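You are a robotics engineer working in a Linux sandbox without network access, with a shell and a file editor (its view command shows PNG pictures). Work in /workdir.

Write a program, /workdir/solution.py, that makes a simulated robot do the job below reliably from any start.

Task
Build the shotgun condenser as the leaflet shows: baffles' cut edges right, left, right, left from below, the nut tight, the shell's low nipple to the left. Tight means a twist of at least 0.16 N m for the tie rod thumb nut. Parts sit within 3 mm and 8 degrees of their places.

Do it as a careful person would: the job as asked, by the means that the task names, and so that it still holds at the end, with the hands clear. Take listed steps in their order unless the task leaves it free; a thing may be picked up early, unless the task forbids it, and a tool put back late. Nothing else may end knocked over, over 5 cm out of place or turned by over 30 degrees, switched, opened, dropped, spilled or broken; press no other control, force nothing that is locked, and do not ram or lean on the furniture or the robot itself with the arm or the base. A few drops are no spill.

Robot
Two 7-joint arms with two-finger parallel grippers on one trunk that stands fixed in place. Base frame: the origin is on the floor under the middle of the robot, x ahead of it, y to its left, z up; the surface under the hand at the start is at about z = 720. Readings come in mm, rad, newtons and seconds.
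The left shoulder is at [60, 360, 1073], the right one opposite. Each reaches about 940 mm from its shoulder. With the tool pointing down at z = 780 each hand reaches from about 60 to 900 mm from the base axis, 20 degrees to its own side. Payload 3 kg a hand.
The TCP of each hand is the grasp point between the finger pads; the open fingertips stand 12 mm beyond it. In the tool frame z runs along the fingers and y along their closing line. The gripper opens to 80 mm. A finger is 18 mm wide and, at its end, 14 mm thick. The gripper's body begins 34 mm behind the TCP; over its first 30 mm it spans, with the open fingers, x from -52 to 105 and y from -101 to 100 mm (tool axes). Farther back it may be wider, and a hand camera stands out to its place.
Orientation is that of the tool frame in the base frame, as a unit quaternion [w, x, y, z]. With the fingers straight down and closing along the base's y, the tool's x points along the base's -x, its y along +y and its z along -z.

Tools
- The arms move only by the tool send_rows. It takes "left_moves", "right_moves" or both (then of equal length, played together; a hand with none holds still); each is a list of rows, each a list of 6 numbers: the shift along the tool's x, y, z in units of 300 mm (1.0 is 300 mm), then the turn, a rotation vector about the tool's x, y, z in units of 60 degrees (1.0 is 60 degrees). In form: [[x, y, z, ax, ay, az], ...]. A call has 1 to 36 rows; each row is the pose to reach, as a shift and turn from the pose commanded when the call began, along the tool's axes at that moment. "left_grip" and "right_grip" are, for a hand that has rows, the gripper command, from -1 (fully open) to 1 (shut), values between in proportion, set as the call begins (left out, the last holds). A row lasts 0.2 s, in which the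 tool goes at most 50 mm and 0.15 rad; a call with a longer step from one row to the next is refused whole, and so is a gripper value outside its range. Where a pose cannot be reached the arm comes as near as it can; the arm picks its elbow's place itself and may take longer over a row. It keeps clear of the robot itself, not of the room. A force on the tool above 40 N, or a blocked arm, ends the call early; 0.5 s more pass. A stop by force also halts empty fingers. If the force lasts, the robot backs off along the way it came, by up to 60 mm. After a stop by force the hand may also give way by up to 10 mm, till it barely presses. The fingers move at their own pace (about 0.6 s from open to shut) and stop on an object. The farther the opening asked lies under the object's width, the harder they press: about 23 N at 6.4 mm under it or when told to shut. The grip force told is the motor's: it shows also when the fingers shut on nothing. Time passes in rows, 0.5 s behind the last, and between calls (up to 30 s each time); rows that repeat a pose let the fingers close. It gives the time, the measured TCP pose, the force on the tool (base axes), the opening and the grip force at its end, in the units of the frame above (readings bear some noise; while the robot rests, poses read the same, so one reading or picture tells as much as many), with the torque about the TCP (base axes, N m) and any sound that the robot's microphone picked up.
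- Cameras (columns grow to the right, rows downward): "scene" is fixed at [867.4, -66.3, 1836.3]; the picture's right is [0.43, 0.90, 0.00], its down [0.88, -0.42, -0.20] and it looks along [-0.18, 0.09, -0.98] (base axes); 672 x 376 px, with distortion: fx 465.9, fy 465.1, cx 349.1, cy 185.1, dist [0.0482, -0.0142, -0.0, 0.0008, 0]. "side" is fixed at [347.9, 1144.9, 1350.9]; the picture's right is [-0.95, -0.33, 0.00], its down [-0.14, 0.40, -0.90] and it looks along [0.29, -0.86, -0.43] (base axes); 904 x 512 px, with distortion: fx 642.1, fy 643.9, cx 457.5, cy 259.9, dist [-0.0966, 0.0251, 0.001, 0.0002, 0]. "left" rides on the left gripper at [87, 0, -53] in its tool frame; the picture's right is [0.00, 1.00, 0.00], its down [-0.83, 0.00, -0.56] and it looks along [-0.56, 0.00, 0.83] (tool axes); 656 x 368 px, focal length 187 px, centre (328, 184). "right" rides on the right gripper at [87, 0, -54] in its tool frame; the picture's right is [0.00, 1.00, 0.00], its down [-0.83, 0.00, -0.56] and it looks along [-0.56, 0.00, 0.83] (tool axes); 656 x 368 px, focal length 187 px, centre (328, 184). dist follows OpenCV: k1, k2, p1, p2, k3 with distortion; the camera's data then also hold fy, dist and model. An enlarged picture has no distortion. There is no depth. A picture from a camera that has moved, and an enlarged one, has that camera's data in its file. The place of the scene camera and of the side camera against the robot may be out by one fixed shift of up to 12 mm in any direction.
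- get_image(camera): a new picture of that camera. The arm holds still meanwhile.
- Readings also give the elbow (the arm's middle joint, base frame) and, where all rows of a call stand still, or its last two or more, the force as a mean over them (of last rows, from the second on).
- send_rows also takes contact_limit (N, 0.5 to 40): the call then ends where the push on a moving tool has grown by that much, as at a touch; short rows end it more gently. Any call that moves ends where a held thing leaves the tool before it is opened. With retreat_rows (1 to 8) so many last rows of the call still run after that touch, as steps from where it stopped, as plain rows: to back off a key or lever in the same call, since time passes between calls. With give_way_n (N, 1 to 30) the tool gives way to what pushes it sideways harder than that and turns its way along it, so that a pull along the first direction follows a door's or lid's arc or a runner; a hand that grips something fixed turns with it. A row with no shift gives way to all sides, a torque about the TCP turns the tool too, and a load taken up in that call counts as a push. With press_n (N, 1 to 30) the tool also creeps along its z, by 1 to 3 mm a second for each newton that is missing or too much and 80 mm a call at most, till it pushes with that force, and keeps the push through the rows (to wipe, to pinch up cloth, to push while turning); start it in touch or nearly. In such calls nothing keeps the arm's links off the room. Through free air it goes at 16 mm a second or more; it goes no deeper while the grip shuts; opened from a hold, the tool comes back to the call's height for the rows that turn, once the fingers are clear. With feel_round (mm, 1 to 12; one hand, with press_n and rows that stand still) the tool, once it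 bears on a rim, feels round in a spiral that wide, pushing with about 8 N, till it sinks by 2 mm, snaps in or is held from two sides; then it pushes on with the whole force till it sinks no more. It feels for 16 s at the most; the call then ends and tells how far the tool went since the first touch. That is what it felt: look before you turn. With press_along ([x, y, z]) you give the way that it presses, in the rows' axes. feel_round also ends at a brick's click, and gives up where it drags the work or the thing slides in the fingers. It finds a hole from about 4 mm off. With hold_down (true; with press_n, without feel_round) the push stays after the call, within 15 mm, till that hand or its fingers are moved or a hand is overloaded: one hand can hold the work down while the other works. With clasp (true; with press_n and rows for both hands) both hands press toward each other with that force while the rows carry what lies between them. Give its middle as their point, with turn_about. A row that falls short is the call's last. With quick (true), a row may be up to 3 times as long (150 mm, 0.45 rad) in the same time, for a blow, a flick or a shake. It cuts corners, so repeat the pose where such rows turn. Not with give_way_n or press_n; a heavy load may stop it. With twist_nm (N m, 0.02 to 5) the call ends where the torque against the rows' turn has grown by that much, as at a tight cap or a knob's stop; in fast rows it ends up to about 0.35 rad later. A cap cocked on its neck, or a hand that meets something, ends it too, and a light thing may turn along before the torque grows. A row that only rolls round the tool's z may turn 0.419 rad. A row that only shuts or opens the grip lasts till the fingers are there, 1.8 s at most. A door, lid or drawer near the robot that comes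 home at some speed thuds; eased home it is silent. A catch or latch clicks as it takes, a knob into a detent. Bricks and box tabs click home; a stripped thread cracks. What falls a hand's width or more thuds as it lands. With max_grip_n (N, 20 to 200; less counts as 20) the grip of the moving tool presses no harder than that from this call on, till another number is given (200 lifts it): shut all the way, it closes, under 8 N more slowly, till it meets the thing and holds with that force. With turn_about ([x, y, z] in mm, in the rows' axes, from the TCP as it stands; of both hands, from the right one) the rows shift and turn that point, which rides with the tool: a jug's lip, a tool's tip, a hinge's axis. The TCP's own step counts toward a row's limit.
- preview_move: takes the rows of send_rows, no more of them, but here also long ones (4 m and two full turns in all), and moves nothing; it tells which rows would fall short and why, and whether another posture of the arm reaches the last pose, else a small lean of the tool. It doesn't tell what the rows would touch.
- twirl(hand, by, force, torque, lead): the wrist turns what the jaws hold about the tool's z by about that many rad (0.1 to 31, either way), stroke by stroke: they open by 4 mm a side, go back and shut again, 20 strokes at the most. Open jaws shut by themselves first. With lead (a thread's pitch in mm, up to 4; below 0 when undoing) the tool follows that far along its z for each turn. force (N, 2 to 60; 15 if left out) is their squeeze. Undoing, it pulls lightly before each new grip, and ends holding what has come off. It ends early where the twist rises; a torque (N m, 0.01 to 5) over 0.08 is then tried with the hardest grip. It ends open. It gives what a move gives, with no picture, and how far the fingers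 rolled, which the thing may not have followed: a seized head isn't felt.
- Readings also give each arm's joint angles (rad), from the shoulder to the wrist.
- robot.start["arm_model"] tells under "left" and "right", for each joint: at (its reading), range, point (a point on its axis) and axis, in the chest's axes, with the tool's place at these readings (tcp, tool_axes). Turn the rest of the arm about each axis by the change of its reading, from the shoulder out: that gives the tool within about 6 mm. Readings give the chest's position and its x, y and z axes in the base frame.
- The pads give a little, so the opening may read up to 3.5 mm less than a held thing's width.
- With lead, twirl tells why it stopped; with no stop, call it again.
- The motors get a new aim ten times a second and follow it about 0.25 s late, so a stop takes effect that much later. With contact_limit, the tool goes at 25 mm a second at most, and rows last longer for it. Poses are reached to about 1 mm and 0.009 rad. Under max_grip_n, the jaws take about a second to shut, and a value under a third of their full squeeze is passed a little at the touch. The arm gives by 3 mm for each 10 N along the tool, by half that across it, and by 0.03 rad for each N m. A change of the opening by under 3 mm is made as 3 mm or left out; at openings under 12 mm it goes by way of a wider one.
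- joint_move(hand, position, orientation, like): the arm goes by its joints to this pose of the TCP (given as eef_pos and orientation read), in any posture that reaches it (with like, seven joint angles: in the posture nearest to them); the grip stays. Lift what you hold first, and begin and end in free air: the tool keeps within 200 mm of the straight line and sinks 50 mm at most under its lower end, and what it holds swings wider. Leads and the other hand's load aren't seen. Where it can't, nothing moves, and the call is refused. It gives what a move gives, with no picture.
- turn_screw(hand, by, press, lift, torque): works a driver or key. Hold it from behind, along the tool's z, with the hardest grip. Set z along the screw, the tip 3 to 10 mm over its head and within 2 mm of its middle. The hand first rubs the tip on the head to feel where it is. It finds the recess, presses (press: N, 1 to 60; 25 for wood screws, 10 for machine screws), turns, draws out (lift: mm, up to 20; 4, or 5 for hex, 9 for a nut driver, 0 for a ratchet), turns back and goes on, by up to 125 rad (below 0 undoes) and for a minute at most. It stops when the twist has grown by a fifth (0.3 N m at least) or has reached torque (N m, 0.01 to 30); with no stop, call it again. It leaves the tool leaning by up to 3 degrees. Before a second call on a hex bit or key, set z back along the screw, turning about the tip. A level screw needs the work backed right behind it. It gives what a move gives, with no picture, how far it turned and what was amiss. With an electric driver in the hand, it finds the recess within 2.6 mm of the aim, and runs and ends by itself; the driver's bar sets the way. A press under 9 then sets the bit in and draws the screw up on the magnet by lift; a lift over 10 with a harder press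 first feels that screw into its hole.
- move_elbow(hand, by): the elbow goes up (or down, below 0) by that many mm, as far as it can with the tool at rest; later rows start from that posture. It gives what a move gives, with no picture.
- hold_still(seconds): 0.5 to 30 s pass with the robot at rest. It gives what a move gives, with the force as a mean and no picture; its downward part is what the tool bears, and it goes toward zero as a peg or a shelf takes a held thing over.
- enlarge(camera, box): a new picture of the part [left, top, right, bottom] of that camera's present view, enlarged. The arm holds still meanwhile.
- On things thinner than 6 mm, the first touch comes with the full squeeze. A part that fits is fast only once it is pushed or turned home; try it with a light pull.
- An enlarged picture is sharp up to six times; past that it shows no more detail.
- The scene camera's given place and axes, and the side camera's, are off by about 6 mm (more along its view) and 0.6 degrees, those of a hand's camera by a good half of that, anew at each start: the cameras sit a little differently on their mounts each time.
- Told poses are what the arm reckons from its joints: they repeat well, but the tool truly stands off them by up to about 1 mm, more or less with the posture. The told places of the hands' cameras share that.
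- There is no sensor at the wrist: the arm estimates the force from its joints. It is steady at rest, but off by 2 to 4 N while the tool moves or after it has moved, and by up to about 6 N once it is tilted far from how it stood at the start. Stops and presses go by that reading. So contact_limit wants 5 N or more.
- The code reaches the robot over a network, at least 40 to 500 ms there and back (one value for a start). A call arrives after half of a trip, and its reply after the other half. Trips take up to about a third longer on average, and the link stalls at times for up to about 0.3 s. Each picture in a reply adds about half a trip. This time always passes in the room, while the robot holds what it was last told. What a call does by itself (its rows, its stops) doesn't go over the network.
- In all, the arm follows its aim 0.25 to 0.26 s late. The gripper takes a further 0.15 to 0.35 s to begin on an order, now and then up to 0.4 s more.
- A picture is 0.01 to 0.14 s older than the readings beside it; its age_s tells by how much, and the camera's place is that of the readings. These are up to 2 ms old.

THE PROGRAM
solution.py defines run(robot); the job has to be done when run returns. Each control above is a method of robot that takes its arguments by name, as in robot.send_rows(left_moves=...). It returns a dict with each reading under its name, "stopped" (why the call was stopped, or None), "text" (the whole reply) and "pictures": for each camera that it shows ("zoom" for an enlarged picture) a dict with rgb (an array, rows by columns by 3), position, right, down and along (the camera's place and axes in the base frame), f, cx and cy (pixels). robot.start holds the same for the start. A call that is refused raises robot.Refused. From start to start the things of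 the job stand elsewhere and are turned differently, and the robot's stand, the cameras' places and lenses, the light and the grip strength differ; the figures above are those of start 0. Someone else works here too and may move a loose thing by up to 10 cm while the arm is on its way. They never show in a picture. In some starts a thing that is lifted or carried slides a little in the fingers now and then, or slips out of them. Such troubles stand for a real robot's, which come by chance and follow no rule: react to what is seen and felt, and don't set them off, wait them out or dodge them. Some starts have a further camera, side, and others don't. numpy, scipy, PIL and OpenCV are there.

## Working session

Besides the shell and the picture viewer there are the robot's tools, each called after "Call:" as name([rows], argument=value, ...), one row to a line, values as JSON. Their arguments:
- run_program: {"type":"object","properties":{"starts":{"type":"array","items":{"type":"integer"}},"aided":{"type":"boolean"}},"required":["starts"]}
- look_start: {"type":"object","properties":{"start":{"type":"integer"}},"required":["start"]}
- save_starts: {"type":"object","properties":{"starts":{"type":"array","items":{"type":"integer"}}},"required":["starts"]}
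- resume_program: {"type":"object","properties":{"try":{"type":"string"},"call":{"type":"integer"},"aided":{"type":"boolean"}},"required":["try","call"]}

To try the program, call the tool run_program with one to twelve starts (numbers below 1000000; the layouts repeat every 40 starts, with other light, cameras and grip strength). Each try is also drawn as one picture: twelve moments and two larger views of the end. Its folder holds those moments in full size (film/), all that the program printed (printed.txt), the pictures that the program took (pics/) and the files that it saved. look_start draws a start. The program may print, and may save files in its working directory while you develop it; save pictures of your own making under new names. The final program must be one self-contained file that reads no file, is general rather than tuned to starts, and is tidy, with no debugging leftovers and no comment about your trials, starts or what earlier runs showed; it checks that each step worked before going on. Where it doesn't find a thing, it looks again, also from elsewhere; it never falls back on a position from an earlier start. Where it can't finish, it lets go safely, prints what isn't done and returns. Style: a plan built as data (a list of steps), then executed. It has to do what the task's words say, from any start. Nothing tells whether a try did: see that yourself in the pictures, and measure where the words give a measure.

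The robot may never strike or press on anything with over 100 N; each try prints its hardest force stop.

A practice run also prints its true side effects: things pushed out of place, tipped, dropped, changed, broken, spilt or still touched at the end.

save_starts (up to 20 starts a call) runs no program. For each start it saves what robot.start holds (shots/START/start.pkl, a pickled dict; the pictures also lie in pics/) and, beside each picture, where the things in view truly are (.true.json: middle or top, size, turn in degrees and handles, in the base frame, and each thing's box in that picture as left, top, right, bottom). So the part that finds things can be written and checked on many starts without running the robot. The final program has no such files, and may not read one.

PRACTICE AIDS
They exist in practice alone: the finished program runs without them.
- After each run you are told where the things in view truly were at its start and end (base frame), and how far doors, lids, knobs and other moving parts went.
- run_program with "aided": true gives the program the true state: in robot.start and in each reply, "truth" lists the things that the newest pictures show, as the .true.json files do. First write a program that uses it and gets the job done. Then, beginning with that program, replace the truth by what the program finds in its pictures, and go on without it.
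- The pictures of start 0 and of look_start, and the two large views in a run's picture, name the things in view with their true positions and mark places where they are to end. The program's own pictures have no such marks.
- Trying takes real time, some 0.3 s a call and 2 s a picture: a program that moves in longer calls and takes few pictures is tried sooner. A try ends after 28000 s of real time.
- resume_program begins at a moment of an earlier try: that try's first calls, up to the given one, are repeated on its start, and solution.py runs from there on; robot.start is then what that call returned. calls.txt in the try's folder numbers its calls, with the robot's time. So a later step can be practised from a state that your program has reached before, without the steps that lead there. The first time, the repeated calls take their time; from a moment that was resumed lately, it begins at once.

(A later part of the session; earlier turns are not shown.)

Call:
run_program(starts=[0,1,4,5,10,16,17,19,21,23,6,7])

```text
start 0: the program ran to its end; ended at 476 s after 403 calls; force stops 0; side effects: none; picture: runs/012_start0/film.png
truly, at the start (base frame, mm): vapour tube middle [765.0, 265.0, 783.0], turned -90.0 degrees; vapour tube middle [765.0, 205.0, 783.0], turned -90.0 degrees; vapour tube middle [765.0, 145.0, 783.0], turned -90.0 degrees; vapour tube middle [765.0, 85.0, 783.0], turned -90.0 degrees; brass spacer middle [635.0, 339.0, 727.0], turned -43.0 degrees; cut baffle middle [685.0, 286.0, 745.0], turned -90.0 degrees; brass spacer middle [681.0, 337.0, 727.0], turned -14.0 degrees; cut baffle middle [685.0, 195.0, 745.0], turned 90.0 degrees; brass spacer middle [746.0, 174.0, 739.0], turned -45.0 degrees; cut baffle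 middle [685.0, 126.0, 745.0], turned -90.0 degrees; brass spacer middle [591.0, -22.0, 739.0], turned -2.0 degrees; cut baffle middle [685.0, 35.0, 745.0], turned 90.0 degrees; brass spacer middle [671.0, 81.0, 739.0], turned -118.0 degrees; brass tube sheet middle [625.0, -285.0, 747.0], turned -90.0 degrees; condenser shell middle [780.0, -356.0, 784.0], turned 12.0 degrees; inlet cone middle [614.0, -446.0, 766.0], turned 14.0 degrees
truly, at the end (base frame, mm): vapour tube middle [674.0, -84.0, 819.0], turned -135.0 degrees; vapour tube middle [696.0, -106.0, 819.0], turned -135.0 degrees; vapour tube middle [696.0, -84.0, 819.0], turned 164.0 degrees; vapour tube middle [674.0, -106.0, 819.0], turned -45.0 degrees; brass spacer middle [685.0, -95.0, 857.0], turned 47.0 degrees; cut baffle middle [685.0, -89.0, 831.0], turned -90.0 degrees; brass spacer middle [685.0, -95.0, 839.0], turned 67.0 degrees; cut baffle middle [685.0, -101.0, 848.0], turned 89.0 degrees; brass spacer middle [685.0, -94.0, 822.0], turned -45.0 degrees; cut baffle middle [685.0, -89.0, 796.0], turned -90.0 degrees; brass spacer middle [685.0, -94.0, 805.0], turned 26.0 degrees; cut baffle middle [685.0, -101.0, 813.0], turned 90.0 degrees; brass spacer middle [685.0, -94.0, 787.0], turned -21.0 degrees; brass tube sheet middle [686.0, -95.0, 867.0], turned -90.0 degrees; condenser shell middle [780.0, -356.0, 784.0], turned 12.0 degrees; inlet cone middle [614.0, -446.0, 766.0], turned 14.0 degrees
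thumb nut: stopped in row 9 (right hand): the held thing left the tool; the commanded pose is now the measured one
thumb nut: the thumb nut is no longer where it was
thumb nut: the thumb nut is no longer where it was
thumb nut: the thumb nut is no longer where it was
thumb nut: the thumb nut is no longer where it was
Not done: thumb nut, shell, cone

start 1: the program ran to its end; ended at 999 s after 631 calls; force stops 1, the hardest at 40 N; side effects: none; picture: runs/012_start1/film.png
truly, at the start (base frame, mm): vapour tube middle [715.0, 315.0, 783.0], turned -90.0 degrees; vapour tube middle [715.0, 255.0, 783.0], turned -90.0 degrees; vapour tube middle [715.0, 195.0, 783.0], turned -90.0 degrees; vapour tube middle [715.0, 135.0, 783.0], turned -90.0 degrees; brass spacer middle [529.0, 305.0, 739.0], turned 21.0 degrees; cut baffle middle [635.0, 336.0, 745.0], turned -90.0 degrees; brass spacer middle [627.0, 287.0, 739.0], turned 1.0 degrees; cut baffle middle [635.0, 244.0, 745.0], turned 90.0 degrees; brass spacer middle [660.0, 391.0, 727.0], turned 177.0 degrees; cut baffle middle [635.0, 176.0, 745.0], turned -90.0 degrees; brass spacer middle [557.0, 147.0, 739.0], turned 30.0 degrees; cut baffle middle [635.0, 84.0, 745.0], turned 90.0 degrees; brass spacer middle [563.0, 69.0, 739.0], turned -80.0 degrees; brass tube sheet middle [575.0, -235.0, 747.0], turned -90.0 degrees; condenser shell middle [873.0, -269.0, 747.0], turned -88.0 degrees; inlet cone middle [500.0, -350.0, 766.0], turned -142.0 degrees
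truly, at the end (base frame, mm): vapour tube middle [646.0, -56.0, 819.0], turned -149.0 degrees; vapour tube middle [625.0, -34.0, 820.0], turned -120.0 degrees; vapour tube middle [646.0, -34.0, 819.0], turned 166.0 degrees; vapour tube middle [624.0, -56.0, 819.0], turned -45.0 degrees; brass spacer middle [635.0, -45.0, 822.0], turned 22.0 degrees; cut baffle middle [635.0, -50.0, 848.0], turned 89.0 degrees; brass spacer middle [636.0, -45.0, 787.0], turned 50.0 degrees; cut baffle middle [635.0, -40.0, 831.0], turned -91.0 degrees; brass spacer middle [636.0, -45.0, 857.0], turned 156.0 degrees; cut baffle middle [635.0, -39.0, 796.0], turned -90.0 degrees; brass spacer middle [635.0, -45.0, 840.0], turned 73.0 degrees; cut baffle middle [635.0, -51.0, 814.0], turned 90.0 degrees; brass spacer middle [635.0, -45.0, 805.0], turned -53.0 degrees; brass tube sheet middle [636.0, -45.0, 868.0], turned -92.0 degrees; condenser shell middle [635.0, -45.0, 820.0], turned 90.0 degrees; inlet cone middle [635.0, -45.0, 889.0], turned -112.0 degrees
tube 2: the part is not to be seen in the fingers
tube 2: the part is not to be seen in the fingers
baffle 2, cut edge left: the part is not to be seen in the fingers
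baffle 3, cut edge right: stopped in row 1 (left hand): the force on the tool passed its limit at 40 N (the readings are from after the stop); the commanded pose is now the measured one
baffle 3, cut edge right: the baffle is no longer where it was
baffle 4, cut edge left: stopped in row 6 (left hand): the held thing left the tool; the commanded pose is now the measured one
baffle 4, cut edge left: the part is not to be seen in the fingers
shell: the part does not keep still over its place
Done.

start 4: the program ran to its end; ended at 466 s after 412 calls; force stops 0; side effects: none; picture: runs/012_start4/film.png
truly, at the start (base frame, mm): vapour tube middle [715.0, 315.0, 783.0], turned -90.0 degrees; vapour tube middle [715.0, 255.0, 783.0], turned -90.0 degrees; vapour tube middle [715.0, 195.0, 783.0], turned -90.0 degrees; vapour tube middle [715.0, 135.0, 783.0], turned -90.0 degrees; brass spacer middle [564.0, 384.0, 727.0], turned 3.0 degrees; cut baffle middle [635.0, 336.0, 745.0], turned -90.0 degrees; brass spacer middle [564.0, 299.0, 739.0], turned -84.0 degrees; cut baffle middle [635.0, 245.0, 745.0], turned 90.0 degrees; brass spacer middle [494.0, 340.0, 739.0], turned 47.0 degrees; cut baffle middle [635.0, 176.0, 745.0], turned -90.0 degrees; brass spacer middle [596.0, 132.0, 739.0], turned 117.0 degrees; cut baffle middle [635.0, 85.0, 745.0], turned 90.0 degrees; brass spacer middle [543.0, -65.0, 739.0], turned 150.0 degrees; brass tube sheet middle [575.0, -235.0, 747.0], turned -90.0 degrees; condenser shell middle [844.0, -288.0, 747.0], turned 87.0 degrees; inlet cone middle [722.0, -420.0, 766.0], turned -95.0 degrees
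truly, at the end (base frame, mm): vapour tube middle [624.0, -56.0, 819.0], turned -56.0 degrees; vapour tube middle [624.0, -34.0, 819.0], turned -117.0 degrees; vapour tube middle [646.0, -56.0, 819.0], turned -138.0 degrees; vapour tube middle [646.0, -34.0, 820.0], turned 174.0 degrees; brass spacer middle [564.0, 384.0, 727.0], turned 3.0 degrees; cut baffle middle [635.0, -39.0, 831.0], turned -89.0 degrees; brass spacer middle [635.0, -45.0, 840.0], turned -23.0 degrees; cut baffle middle [508.0, -170.0, 733.0], turned 90.0 degrees; brass spacer middle [635.0, -44.0, 805.0], turned 63.0 degrees; cut baffle middle [635.0, -39.0, 796.0], turned -89.0 degrees; brass spacer middle [635.0, -45.0, 787.0], turned 135.0 degrees; cut baffle middle [635.0, -51.0, 813.0], turned 90.0 degrees; brass spacer middle [635.0, -45.0, 822.0], turned 155.0 degrees; brass tube sheet middle [575.0, -235.0, 747.0], turned -90.0 degrees; condenser shell middle [844.0, -288.0, 747.0], turned 87.0 degrees; inlet cone middle [722.0, -420.0, 766.0], turned -95.0 degrees
tube 2: the part is not to be seen in the fingers
baffle 3, cut edge right: the part has not gone on
baffle 4, cut edge left: the fingers met something on their way down
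baffle 4, cut edge left: the part is not to be seen in the fingers
baffle 4, cut edge left: the part is not to be seen in the fingers
baffle 4, cut edge left: the part is not to be seen in the fingers
baffle 4, cut edge left: the part is not to be seen in the fingers
Not done: baffle 4, cut edge left, spacer 5, tube sheet, thumb nut, shell, cone

start 5: the program ran to its end; ended at 363 s after 299 calls; force stops 0; side effects: none; picture: runs/012_start5/film.png
truly, at the start (base frame, mm): vapour tube middle [765.0, 265.0, 783.0], turned -90.0 degrees; vapour tube middle [765.0, 205.0, 783.0], turned -90.0 degrees; vapour tube middle [765.0, 145.0, 783.0], turned -90.0 degrees; vapour tube middle [765.0, 85.0, 783.0], turned -90.0 degrees; brass spacer middle [751.0, 337.0, 727.0], turned 166.0 degrees; cut baffle middle [685.0, 286.0, 745.0], turned -90.0 degrees; brass spacer middle [766.0, 296.0, 739.0], turned 128.0 degrees; cut baffle middle [685.0, 195.0, 745.0], turned 90.0 degrees; brass spacer middle [554.0, 112.0, 739.0], turned -113.0 degrees; cut baffle middle [685.0, 126.0, 745.0], turned -90.0 degrees; brass spacer middle [644.0, 78.0, 739.0], turned 144.0 degrees; cut baffle middle [685.0, 35.0, 745.0], turned 90.0 degrees; brass spacer middle [600.0, 93.0, 739.0], turned 159.0 degrees; brass tube sheet middle [625.0, -285.0, 747.0], turned -90.0 degrees; condenser shell middle [917.0, -320.0, 747.0], turned -72.0 degrees; inlet cone middle [707.0, -495.0, 766.0], turned 0.0 degrees
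truly, at the end (base frame, mm): vapour tube middle [696.0, -84.0, 819.0], turned 150.0 degrees; vapour tube middle [674.0, -106.0, 819.0], turned -46.0 degrees; vapour tube middle [696.0, -106.0, 819.0], turned -134.0 degrees; vapour tube middle [674.0, -84.0, 819.0], turned -120.0 degrees; brass spacer middle [751.0, 337.0, 727.0], turned 166.0 degrees; cut baffle middle [685.0, 286.0, 745.0], turned -90.0 degrees; brass spacer middle [766.0, 296.0, 739.0], turned 128.0 degrees; cut baffle middle [685.0, 195.0, 745.0], turned 90.0 degrees; brass spacer middle [685.0, -95.0, 805.0], turned -83.0 degrees; cut baffle middle [685.0, -89.0, 796.0], turned -89.0 degrees; brass spacer middle [685.0, -95.0, 787.0], turned 172.0 degrees; cut baffle middle [559.0, -220.0, 733.0], turned 90.0 degrees; brass spacer middle [600.0, 93.0, 739.0], turned 159.0 degrees; brass tube sheet middle [625.0, -285.0, 747.0], turned -90.0 degrees; condenser shell middle [917.0, -320.0, 747.0], turned -72.0 degrees; inlet cone middle [707.0, -495.0, 766.0], turned 0.0 degrees
baffle 2, cut edge left: the part is not to be seen in the fingers
baffle 2, cut edge left: the part is not to be seen in the fingers
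baffle 2, cut edge left: the part is not to be seen in the fingers
baffle 2, cut edge left: the part is not to be seen in the fingers
baffle 2, cut edge left: the part is not to be seen in the fingers
Not done: baffle 2, cut edge left, spacer 3, baffle 3, cut edge right, spacer 4, baffle 4, cut edge left, spacer 5, tube sheet, thumb nut, shell, cone

start 10: the program ran to its end; ended at 890 s after 537 calls; force stops 0; side effects: none; picture: runs/012_start10/film.png
truly, at the start (base frame, mm): vapour tube middle [665.0, 265.0, 783.0], turned -90.0 degrees; vapour tube middle [665.0, 205.0, 783.0], turned -90.0 degrees; vapour tube middle [665.0, 145.0, 783.0], turned -90.0 degrees; vapour tube middle [665.0, 85.0, 783.0], turned -90.0 degrees; brass spacer middle [494.0, 315.0, 739.0], turned 97.0 degrees; cut baffle middle [585.0, 286.0, 745.0], turned -90.0 degrees; brass spacer middle [451.0, 359.0, 727.0], turned -153.0 degrees; cut baffle middle [585.0, 195.0, 745.0], turned 90.0 degrees; brass spacer middle [548.0, 243.0, 739.0], turned -74.0 degrees; cut baffle middle [585.0, 126.0, 745.0], turned -90.0 degrees; brass spacer middle [497.0, -31.0, 739.0], turned 131.0 degrees; cut baffle middle [585.0, 35.0, 745.0], turned 90.0 degrees; brass spacer middle [487.0, -120.0, 739.0], turned 155.0 degrees; brass tube sheet middle [525.0, -285.0, 747.0], turned -90.0 degrees; condenser shell middle [816.0, -397.0, 747.0], turned -95.0 degrees; inlet cone middle [639.0, -497.0, 766.0], turned -107.0 degrees
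truly, at the end (base frame, mm): vapour tube middle [574.0, -84.0, 820.0], turned -120.0 degrees; vapour tube middle [596.0, -84.0, 819.0], turned 165.0 degrees; vapour tube middle [596.0, -106.0, 819.0], turned -121.0 degrees; vapour tube middle [574.0, -106.0, 820.0], turned -30.0 degrees; brass spacer middle [585.0, -95.0, 822.0], turned 121.0 degrees; cut baffle middle [585.0, -89.0, 831.0], turned -90.0 degrees; brass spacer middle [585.0, -95.0, 805.0], turned -157.0 degrees; cut baffle middle [585.0, -100.0, 849.0], turned 88.0 degrees; brass spacer middle [585.0, -95.0, 787.0], turned -67.0 degrees; cut baffle middle [585.0, -90.0, 796.0], turned -90.0 degrees; brass spacer middle [586.0, -95.0, 840.0], turned 156.0 degrees; cut baffle middle [585.0, -100.0, 814.0], turned 89.0 degrees; brass spacer middle [585.0, -95.0, 857.0], turned 165.0 degrees; brass tube sheet middle [586.0, -95.0, 868.0], turned -92.0 degrees; condenser shell middle [585.0, -95.0, 820.0], turned 91.0 degrees; inlet cone middle [585.0, -95.0, 889.0], turned -62.0 degrees
baffle 4, cut edge left: the part has not gone on
baffle 4, cut edge left: the part has not gone on
baffle 4, cut edge left: the part has not gone on
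cone: the part has not gone on
Done.

start 16: the program crashed; ended at 94 s after 64 calls; force stops 0; side effects: cond tube is still touched; picture: runs/012_start16/film.png
truly, at the start (base frame, mm): vapour tube middle [815.0, 265.0, 783.0], turned -90.0 degrees; vapour tube middle [815.0, 205.0, 783.0], turned -90.0 degrees; vapour tube middle [815.0, 145.0, 783.0], turned -90.0 degrees; vapour tube middle [815.0, 85.0, 783.0], turned -90.0 degrees; brass spacer middle [617.0, 299.0, 739.0], turned -90.0 degrees; cut baffle middle [735.0, 286.0, 745.0], turned -90.0 degrees; brass spacer middle [628.0, 166.0, 739.0], turned -113.0 degrees; cut baffle middle [735.0, 195.0, 745.0], turned 90.0 degrees; brass spacer middle [657.0, 336.0, 727.0], turned 38.0 degrees; cut baffle middle [735.0, 126.0, 745.0], turned -90.0 degrees; brass spacer middle [651.0, -29.0, 739.0], turned -88.0 degrees; cut baffle middle [735.0, 35.0, 745.0], turned 90.0 degrees; brass spacer middle [631.0, 44.0, 739.0], turned -109.0 degrees; brass tube sheet middle [675.0, -285.0, 747.0], turned -90.0 degrees; condenser shell middle [800.0, -315.0, 784.0], turned -90.0 degrees; inlet cone middle [888.0, -403.0, 761.0], turned -93.0 degrees
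truly, at the end (base frame, mm): vapour tube middle [809.0, 242.0, 948.0], turned -104.0 degrees; vapour tube middle [815.0, 205.0, 783.0], turned -90.0 degrees; vapour tube middle [815.0, 145.0, 783.0], turned -90.0 degrees; vapour tube middle [815.0, 85.0, 783.0], turned -90.0 degrees; brass spacer middle [617.0, 299.0, 739.0], turned -90.0 degrees; cut baffle middle [735.0, 286.0, 745.0], turned -90.0 degrees; brass spacer middle [628.0, 166.0, 739.0], turned -113.0 degrees; cut baffle middle [735.0, 195.0, 745.0], turned 90.0 degrees; brass spacer middle [657.0, 336.0, 727.0], turned 38.0 degrees; cut baffle middle [735.0, 126.0, 745.0], turned -90.0 degrees; brass spacer middle [651.0, -29.0, 739.0], turned -88.0 degrees; cut baffle middle [735.0, 35.0, 745.0], turned 90.0 degrees; brass spacer middle [631.0, 44.0, 739.0], turned -109.0 degrees; brass tube sheet middle [675.0, -285.0, 747.0], turned -90.0 degrees; condenser shell middle [800.0, -315.0, 784.0], turned -90.0 degrees; inlet cone middle [888.0, -403.0, 761.0], turned -93.0 degrees
Traceback (most recent call last):
  File "solution.py", line 1467, in run
    if not job.perform(job.to_do[0]):
           ~~~~~~~~~~~^^^^^^^^^^^^^^
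  File "solution.py", line 1453, in perform
    if getattr(self, step.action)(step):
       ~~~~~~~~~~~~~~~~~~~~~~~~~~^^^^^^
  File "solution.py", line 1435, in fit
    return self.let_go(self.lower([step.target]))
                       ~~~~~~~~~~^^^^^^^^^^^^^^^
  File "solution.py", line 1286, in lower
    release = self.align(targets)
  File "solution.py", line 1270, in align
    self.travel(self.overhead(carry.drop.pose @ carry.hold))
    ~~~~~~~~~~~^^^^^^^^^^^^^^^^^^^^^^^^^^^^^^^^^^^^^^^^^^^^^
  File "solution.py", line 1056, in travel
    return hand.move(*ascent, halfway, arrival, pose, opening=opening)
           ~~~~~~~~~^^^^^^^^^^^^^^^^^^^^^^^^^^^^^^^^^^^^^^^^^^^^^^^^^^
  File "solution.py", line 803, in move
    reply = self.robot.send_rows(**{f"{self.side}_moves": rows}, **options)
  File "solution.py", line 1494, in g
    r = f(**k); CALLS[0] += 1; CLOCK[0] = r.get("clock") or CLOCK[0]
Refused: row 1 steps farther than a row can; nothing moved

start 17: the program ran to its end; ended at 310 s after 257 calls; force stops 0; side effects: none; picture: runs/012_start17/film.png
truly, at the start (base frame, mm): vapour tube middle [815.0, 415.0, 783.0], turned -90.0 degrees; vapour tube middle [815.0, 355.0, 783.0], turned -90.0 degrees; vapour tube middle [815.0, 295.0, 783.0], turned -90.0 degrees; vapour tube middle [815.0, 235.0, 783.0], turned -90.0 degrees; brass spacer middle [805.0, 516.0, 727.0], turned 78.0 degrees; cut baffle middle [735.0, 436.0, 745.0], turned -90.0 degrees; brass spacer middle [680.0, 495.0, 727.0], turned 78.0 degrees; cut baffle middle [735.0, 344.0, 745.0], turned 90.0 degrees; brass spacer middle [810.0, 484.0, 727.0], turned 0.0 degrees; cut baffle middle [735.0, 276.0, 745.0], turned -90.0 degrees; brass spacer middle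 [633.0, 269.0, 739.0], turned -114.0 degrees; cut baffle middle [735.0, 184.0, 745.0], turned 90.0 degrees; brass spacer middle [687.0, 206.0, 739.0], turned 20.0 degrees; brass tube sheet middle [675.0, -135.0, 747.0], turned -90.0 degrees; condenser shell middle [800.0, -165.0, 784.0], turned -90.0 degrees; inlet cone middle [728.0, -305.0, 766.0], turned 104.0 degrees
truly, at the end (base frame, mm): vapour tube middle [746.0, 44.0, 819.0], turned -151.0 degrees; vapour tube middle [746.0, 66.0, 819.0], turned 150.0 degrees; vapour tube middle [724.0, 44.0, 819.0], turned -60.0 degrees; vapour tube middle [724.0, 66.0, 819.0], turned -120.0 degrees; brass spacer middle [805.0, 516.0, 727.0], turned 78.0 degrees; cut baffle middle [735.0, 436.0, 745.0], turned -90.0 degrees; brass spacer middle [680.0, 495.0, 727.0], turned 78.0 degrees; cut baffle middle [735.0, 344.0, 745.0], turned 90.0 degrees; brass spacer middle [810.0, 484.0, 727.0], turned 0.0 degrees; cut baffle middle [735.0, 61.0, 796.0], turned -90.0 degrees; brass spacer middle [633.0, 269.0, 739.0], turned -114.0 degrees; cut baffle middle [735.0, 184.0, 745.0], turned 90.0 degrees; brass spacer middle [735.0, 55.0, 787.0], turned 24.0 degrees; brass tube sheet middle [675.0, -135.0, 747.0], turned -90.0 degrees; condenser shell middle [800.0, -165.0, 784.0], turned -90.0 degrees; inlet cone middle [728.0, -305.0, 766.0], turned 104.0 degrees
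tube 2: the part has not gone on
tube 2: the part is not to be seen in the fingers
spacer 1: the spacer is no longer where it was
spacer 2: the fingers met something on their way down
spacer 2: the fingers met something on their way down
spacer 2: the fingers met something on their way down
spacer 2: the fingers met something on their way down
spacer 2: the fingers met something on their way down
Not done: spacer 2, baffle 2, cut edge left, spacer 3, baffle 3, cut edge right, spacer 4, baffle 4, cut edge left, spacer 5, tube sheet, thumb nut, shell, cone

start 19: the program crashed; ended at 91 s after 64 calls; force stops 0; side effects: cond tube is still touched; picture: runs/012_start19/film.png
truly, at the start (base frame, mm): vapour tube middle [815.0, 265.0, 783.0], turned -90.0 degrees; vapour tube middle [815.0, 205.0, 783.0], turned -90.0 degrees; vapour tube middle [815.0, 145.0, 783.0], turned -90.0 degrees; vapour tube middle [815.0, 85.0, 783.0], turned -90.0 degrees; brass spacer middle [729.0, 346.0, 727.0], turned -177.0 degrees; cut baffle middle [735.0, 286.0, 745.0], turned -90.0 degrees; brass spacer middle [585.0, 182.0, 739.0], turned -121.0 degrees; cut baffle middle [735.0, 195.0, 745.0], turned 90.0 degrees; brass spacer middle [634.0, 320.0, 739.0], turned -173.0 degrees; cut baffle middle [735.0, 126.0, 745.0], turned -90.0 degrees; brass spacer middle [649.0, 25.0, 739.0], turned 39.0 degrees; cut baffle middle [735.0, 35.0, 745.0], turned 90.0 degrees; brass spacer middle [729.0, 81.0, 739.0], turned -10.0 degrees; brass tube sheet middle [675.0, -285.0, 747.0], turned -90.0 degrees; condenser shell middle [800.0, -315.0, 784.0], turned -90.0 degrees; inlet cone middle [726.0, -483.0, 766.0], turned -146.0 degrees
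truly, at the end (base frame, mm): vapour tube middle [808.0, 240.0, 949.0], turned -104.0 degrees; vapour tube middle [815.0, 205.0, 783.0], turned -90.0 degrees; vapour tube middle [815.0, 145.0, 783.0], turned -90.0 degrees; vapour tube middle [815.0, 85.0, 783.0], turned -90.0 degrees; brass spacer middle [729.0, 346.0, 727.0], turned -177.0 degrees; cut baffle middle [735.0, 286.0, 745.0], turned -90.0 degrees; brass spacer middle [585.0, 182.0, 739.0], turned -121.0 degrees; cut baffle middle [735.0, 195.0, 745.0], turned 90.0 degrees; brass spacer middle [634.0, 320.0, 739.0], turned -173.0 degrees; cut baffle middle [735.0, 126.0, 745.0], turned -90.0 degrees; brass spacer middle [649.0, 25.0, 739.0], turned 39.0 degrees; cut baffle middle [735.0, 35.0, 745.0], turned 90.0 degrees; brass spacer middle [729.0, 81.0, 739.0], turned -10.0 degrees; brass tube sheet middle [675.0, -285.0, 747.0], turned -90.0 degrees; condenser shell middle [800.0, -315.0, 784.0], turned -90.0 degrees; inlet cone middle [726.0, -483.0, 766.0], turned -146.0 degrees
Traceback (most recent call last):
  File "solution.py", line 1467, in run
    if not job.perform(job.to_do[0]):
           ~~~~~~~~~~~^^^^^^^^^^^^^^
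  File "solution.py", line 1453, in perform
    if getattr(self, step.action)(step):
       ~~~~~~~~~~~~~~~~~~~~~~~~~~^^^^^^
  File "solution.py", line 1435, in fit
    return self.let_go(self.lower([step.target]))
                       ~~~~~~~~~~^^^^^^^^^^^^^^^
  File "solution.py", line 1286, in lower
    release = self.align(targets)
  File "solution.py", line 1270, in align
    self.travel(self.overhead(carry.drop.pose @ carry.hold))
    ~~~~~~~~~~~^^^^^^^^^^^^^^^^^^^^^^^^^^^^^^^^^^^^^^^^^^^^^
  File "solution.py", line 1056, in travel
    return hand.move(*ascent, halfway, arrival, pose, opening=opening)
           ~~~~~~~~~^^^^^^^^^^^^^^^^^^^^^^^^^^^^^^^^^^^^^^^^^^^^^^^^^^
  File "solution.py", line 803, in move
    reply = self.robot.send_rows(**{f"{self.side}_moves": rows}, **options)
  File "solution.py", line 1494, in g
    r = f(**k); CALLS[0] += 1; CLOCK[0] = r.get("clock") or CLOCK[0]
Refused: row 1 steps farther than a row can; nothing moved

start 21: the program ran to its end; ended at 396 s after 304 calls; force stops 0; side effects: none; picture: runs/012_start21/film.png
truly, at the start (base frame, mm): vapour tube middle [815.0, 315.0, 783.0], turned -90.0 degrees; vapour tube middle [815.0, 255.0, 783.0], turned -90.0 degrees; vapour tube middle [815.0, 195.0, 783.0], turned -90.0 degrees; vapour tube middle [815.0, 135.0, 783.0], turned -90.0 degrees; brass spacer middle [753.0, 402.0, 727.0], turned -98.0 degrees; cut baffle middle [735.0, 336.0, 745.0], turned -90.0 degrees; brass spacer middle [617.0, 191.0, 739.0], turned -171.0 degrees; cut baffle middle [735.0, 245.0, 745.0], turned 90.0 degrees; brass spacer middle [645.0, 394.0, 727.0], turned -180.0 degrees; cut baffle middle [735.0, 176.0, 745.0], turned -90.0 degrees; brass spacer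 middle [678.0, 123.0, 739.0], turned -40.0 degrees; cut baffle middle [735.0, 85.0, 745.0], turned 90.0 degrees; brass spacer middle [652.0, 5.0, 739.0], turned -3.0 degrees; brass tube sheet middle [675.0, -235.0, 747.0], turned -90.0 degrees; condenser shell middle [861.0, -301.0, 784.0], turned -9.0 degrees; inlet cone middle [769.0, -414.0, 766.0], turned -173.0 degrees
truly, at the end (base frame, mm): vapour tube middle [724.0, -56.0, 819.0], turned -60.0 degrees; vapour tube middle [724.0, -34.0, 819.0], turned -120.0 degrees; vapour tube middle [746.0, -56.0, 819.0], turned -121.0 degrees; vapour tube middle [746.0, -34.0, 819.0], turned 165.0 degrees; brass spacer middle [735.0, -45.0, 805.0], turned -109.0 degrees; cut baffle middle [735.0, 336.0, 745.0], turned -90.0 degrees; brass spacer middle [735.0, -45.0, 787.0], turned -156.0 degrees; cut baffle middle [735.0, 245.0, 745.0], turned 90.0 degrees; brass spacer middle [645.0, 394.0, 727.0], turned -180.0 degrees; cut baffle middle [735.0, -39.0, 796.0], turned -89.0 degrees; brass spacer middle [678.0, 123.0, 739.0], turned -40.0 degrees; cut baffle middle [607.0, -172.0, 733.0], turned 90.0 degrees; brass spacer middle [652.0, 5.0, 739.0], turned -3.0 degrees; brass tube sheet middle [675.0, -235.0, 747.0], turned -90.0 degrees; condenser shell middle [861.0, -301.0, 784.0], turned -9.0 degrees; inlet cone middle [769.0, -414.0, 766.0], turned -173.0 degrees
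spacer 2: the fingers met something on their way down
baffle 2, cut edge left: the part has not gone on
baffle 2, cut edge left: the part is not to be seen in the fingers
baffle 2, cut edge left: the part is not to be seen in the fingers
baffle 2, cut edge left: the part is not to be seen in the fingers
baffle 2, cut edge left: the part is not to be seen in the fingers
Not done: baffle 2, cut edge left, spacer 3, baffle 3, cut edge right, spacer 4, baffle 4, cut edge left, spacer 5, tube sheet, thumb nut, shell, cone

start 23: the program ran to its end; ended at 484 s after 372 calls; force stops 0; side effects: none; picture: runs/012_start23/film.png
truly, at the start (base frame, mm): vapour tube middle [865.0, 365.0, 783.0], turned -90.0 degrees; vapour tube middle [865.0, 305.0, 783.0], turned -90.0 degrees; vapour tube middle [865.0, 245.0, 783.0], turned -90.0 degrees; vapour tube middle [865.0, 185.0, 783.0], turned -90.0 degrees; brass spacer middle [684.0, 402.0, 739.0], turned -169.0 degrees; cut baffle middle [785.0, 386.0, 745.0], turned -90.0 degrees; brass spacer middle [677.0, 219.0, 739.0], turned 33.0 degrees; cut baffle middle [785.0, 294.0, 745.0], turned 90.0 degrees; brass spacer middle [641.0, 445.0, 727.0], turned 71.0 degrees; cut baffle middle [785.0, 226.0, 745.0], turned -90.0 degrees; brass spacer middle [689.0, 124.0, 739.0], turned -14.0 degrees; cut baffle middle [785.0, 134.0, 745.0], turned 90.0 degrees; brass spacer middle [683.0, 81.0, 739.0], turned -84.0 degrees; brass tube sheet middle [725.0, -185.0, 747.0], turned -90.0 degrees; condenser shell middle [801.0, -280.0, 784.0], turned 176.0 degrees; inlet cone middle [643.0, -290.0, 766.0], turned 4.0 degrees
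truly, at the end (base frame, mm): vapour tube middle [796.0, 16.0, 819.0], turned -63.0 degrees; vapour tube middle [774.0, -6.0, 819.0], turned -61.0 degrees; vapour tube middle [774.0, 16.0, 819.0], turned -119.0 degrees; vapour tube middle [796.0, -6.0, 819.0], turned -133.0 degrees; brass spacer middle [785.0, 5.0, 805.0], turned -173.0 degrees; cut baffle middle [785.0, 10.0, 831.0], turned -89.0 degrees; brass spacer middle [785.0, 5.0, 787.0], turned 45.0 degrees; cut baffle middle [785.0, -1.0, 813.0], turned 92.0 degrees; brass spacer middle [641.0, 445.0, 727.0], turned 71.0 degrees; cut baffle middle [785.0, 10.0, 796.0], turned -88.0 degrees; brass spacer middle [785.0, 5.0, 822.0], turned 32.0 degrees; cut baffle middle [660.0, -121.0, 733.0], turned 90.0 degrees; brass spacer middle [786.0, 5.0, 840.0], turned -63.0 degrees; brass tube sheet middle [725.0, -185.0, 747.0], turned -90.0 degrees; condenser shell middle [801.0, -280.0, 784.0], turned 176.0 degrees; inlet cone middle [643.0, -290.0, 766.0], turned 4.0 degrees
tube 1: stopped in row 8 (left hand): the held thing left the tool; the commanded pose is now the measured one
baffle 4, cut edge left: the part has not gone on
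baffle 4, cut edge left: the part has not gone on
baffle 4, cut edge left: the part has not gone on
baffle 4, cut edge left: the part has not gone on
baffle 4, cut edge left: the part is not to be seen in the fingers
Not done: baffle 4, cut edge left, spacer 5, tube sheet, thumb nut, shell, cone

start 6: the program ran to its end; ended at 274 s after 231 calls; force stops 0; side effects: none; picture: runs/012_start6/film.png
truly, at the start (base frame, mm): vapour tube middle [715.0, 365.0, 783.0], turned -90.0 degrees; vapour tube middle [715.0, 305.0, 783.0], turned -90.0 degrees; vapour tube middle [715.0, 245.0, 783.0], turned -90.0 degrees; vapour tube middle [715.0, 185.0, 783.0], turned -90.0 degrees; brass spacer middle [526.0, 395.0, 739.0], turned -109.0 degrees; cut baffle middle [635.0, 386.0, 745.0], turned -90.0 degrees; brass spacer middle [498.0, 285.0, 739.0], turned -164.0 degrees; cut baffle middle [635.0, 295.0, 745.0], turned 90.0 degrees; brass spacer middle [680.0, 449.0, 727.0], turned -89.0 degrees; cut baffle middle [635.0, 226.0, 745.0], turned -90.0 degrees; brass spacer middle [546.0, 130.0, 739.0], turned -71.0 degrees; cut baffle middle [635.0, 135.0, 745.0], turned 90.0 degrees; brass spacer middle [543.0, 49.0, 739.0], turned 113.0 degrees; brass tube sheet middle [575.0, -185.0, 747.0], turned -90.0 degrees; condenser shell middle [700.0, -215.0, 784.0], turned -90.0 degrees; inlet cone middle [788.0, -223.0, 761.0], turned -75.0 degrees
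truly, at the end (base frame, mm): vapour tube middle [646.0, -6.0, 819.0], turned -150.0 degrees; vapour tube middle [624.0, 16.0, 819.0], turned -135.0 degrees; vapour tube middle [624.0, -6.0, 819.0], turned -44.0 degrees; vapour tube middle [646.0, 16.0, 819.0], turned 165.0 degrees; brass spacer middle [526.0, 395.0, 739.0], turned -109.0 degrees; cut baffle middle [635.0, 386.0, 745.0], turned -90.0 degrees; brass spacer middle [498.0, 285.0, 739.0], turned -164.0 degrees; cut baffle middle [635.0, 295.0, 745.0], turned 90.0 degrees; brass spacer middle [680.0, 449.0, 727.0], turned -89.0 degrees; cut baffle middle [507.0, -108.0, 733.0], turned -91.0 degrees; brass spacer middle [546.0, 130.0, 739.0], turned -71.0 degrees; cut baffle middle [635.0, 135.0, 745.0], turned 90.0 degrees; brass spacer middle [635.0, 5.0, 787.0], turned 144.0 degrees; brass tube sheet middle [575.0, -185.0, 747.0], turned -90.0 degrees; condenser shell middle [700.0, -215.0, 784.0], turned -90.0 degrees; inlet cone middle [788.0, -223.0, 761.0], turned -75.0 degrees
tube 3: stopped in row 6 (left hand): the held thing left the tool; the commanded pose is now the measured one
baffle 1, cut edge right: the part is not to be seen in the fingers
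baffle 1, cut edge right: the part is not to be seen in the fingers
baffle 1, cut edge right: the part is not to be seen in the fingers
baffle 1, cut edge right: the part is not to be seen in the fingers
baffle 1, cut edge right: the part is not to be seen in the fingers
Not done: baffle 1, cut edge right, spacer 2, baffle 2, cut edge left, spacer 3, baffle 3, cut edge right, spacer 4, baffle 4, cut edge left, spacer 5, tube sheet, thumb nut, shell, cone

start 7: the program ran to its end; ended at 293 s after 239 calls; force stops 0; side effects: none; picture: runs/012_start7/film.png
truly, at the start (base frame, mm): vapour tube middle [715.0, 215.0, 783.0], turned -90.0 degrees; vapour tube middle [715.0, 155.0, 783.0], turned -90.0 degrees; vapour tube middle [715.0, 95.0, 783.0], turned -90.0 degrees; vapour tube middle [715.0, 35.0, 783.0], turned -90.0 degrees; brass spacer middle [570.0, 262.0, 739.0], turned 69.0 degrees; cut baffle middle [635.0, 236.0, 745.0], turned -90.0 degrees; brass spacer middle [698.0, 274.0, 739.0], turned -158.0 degrees; cut baffle middle [635.0, 145.0, 745.0], turned 90.0 degrees; brass spacer middle [545.0, 295.0, 727.0], turned -37.0 degrees; cut baffle middle [635.0, 76.0, 745.0], turned -90.0 degrees; brass spacer middle [555.0, 69.0, 739.0], turned -90.0 degrees; cut baffle middle [635.0, -15.0, 745.0], turned 90.0 degrees; brass spacer middle [560.0, 31.0, 739.0], turned 39.0 degrees; brass tube sheet middle [575.0, -335.0, 747.0], turned -90.0 degrees; condenser shell middle [809.0, -454.0, 772.0], turned -165.0 degrees; inlet cone middle [788.0, -546.0, 760.0], turned -82.0 degrees
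truly, at the end (base frame, mm): vapour tube middle [646.0, -156.0, 819.0], turned -120.0 degrees; vapour tube middle [646.0, -134.0, 819.0], turned 165.0 degrees; vapour tube middle [624.0, -134.0, 819.0], turned -120.0 degrees; vapour tube middle [624.0, -156.0, 819.0], turned -21.0 degrees; brass spacer middle [570.0, 262.0, 739.0], turned 69.0 degrees; cut baffle middle [635.0, 236.0, 745.0], turned -90.0 degrees; brass spacer middle [698.0, 274.0, 739.0], turned -158.0 degrees; cut baffle middle [635.0, 145.0, 745.0], turned 90.0 degrees; brass spacer middle [545.0, 295.0, 727.0], turned -37.0 degrees; cut baffle middle [508.0, -223.0, 733.0], turned -87.0 degrees; brass spacer middle [635.0, -145.0, 787.0], turned -70.0 degrees; cut baffle middle [635.0, -15.0, 745.0], turned 90.0 degrees; brass spacer middle [560.0, 31.0, 739.0], turned 39.0 degrees; brass tube sheet middle [575.0, -335.0, 747.0], turned -90.0 degrees; condenser shell middle [809.0, -454.0, 772.0], turned -165.0 degrees; inlet cone middle [788.0, -546.0, 760.0], turned -82.0 degrees
spacer 1: the part has not gone on
baffle 1, cut edge right: the part cannot be set down as it is held
baffle 1, cut edge right: the part is not to be seen in the fingers
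baffle 1, cut edge right: the part is not to be seen in the fingers
baffle 1, cut edge right: the part is not to be seen in the fingers
baffle 1, cut edge right: the part is not to be seen in the fingers
Not done: baffle 1, cut edge right, spacer 2, baffle 2, cut edge left, spacer 3, baffle 3, cut edge right, spacer 4, baffle 4, cut edge left, spacer 5, tube sheet, thumb nut, shell, cone
```

```bash
cd /workdir; ls; wc -l src/*.py; ls runs | tail -30
```

```text
bak
build.py
cam5.npy
dev.py
dims.py
g1.py
g2.py
g3.py
g4.py
geo.py
montage.py
ov.py
pics
runs
shots
show.py
solution.py
src
start0
t1.py
t2.py
t3.py
t4.py
t5.py
t6.py
tr.py
v
x5.npy
  250 src/10_geometry.py
  178 src/20_kit.py
  185 src/30_vision.py
   95 src/35_finding.py
  121 src/40_hand.py
  158 src/50_holds.py
  169 src/60_bench.py
  201 src/70_work.py
  104 src/80_plan.py
   59 src/base0.py
   49 src/dev_log.py
   28 src/exp_survey.py
 1597 total
003_start1
004_start1
005_start1
006_start1
007_start1
008_start1
009_start16
009_start19
009_start23
009_start4
010_start2
010_start3
011_start0
011_start2
011_start3
012_start0
012_start1
012_start10
012_start16
012_start17
012_start19
012_start21
012_start23
012_start4
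012_start5
012_start6
012_start7
```

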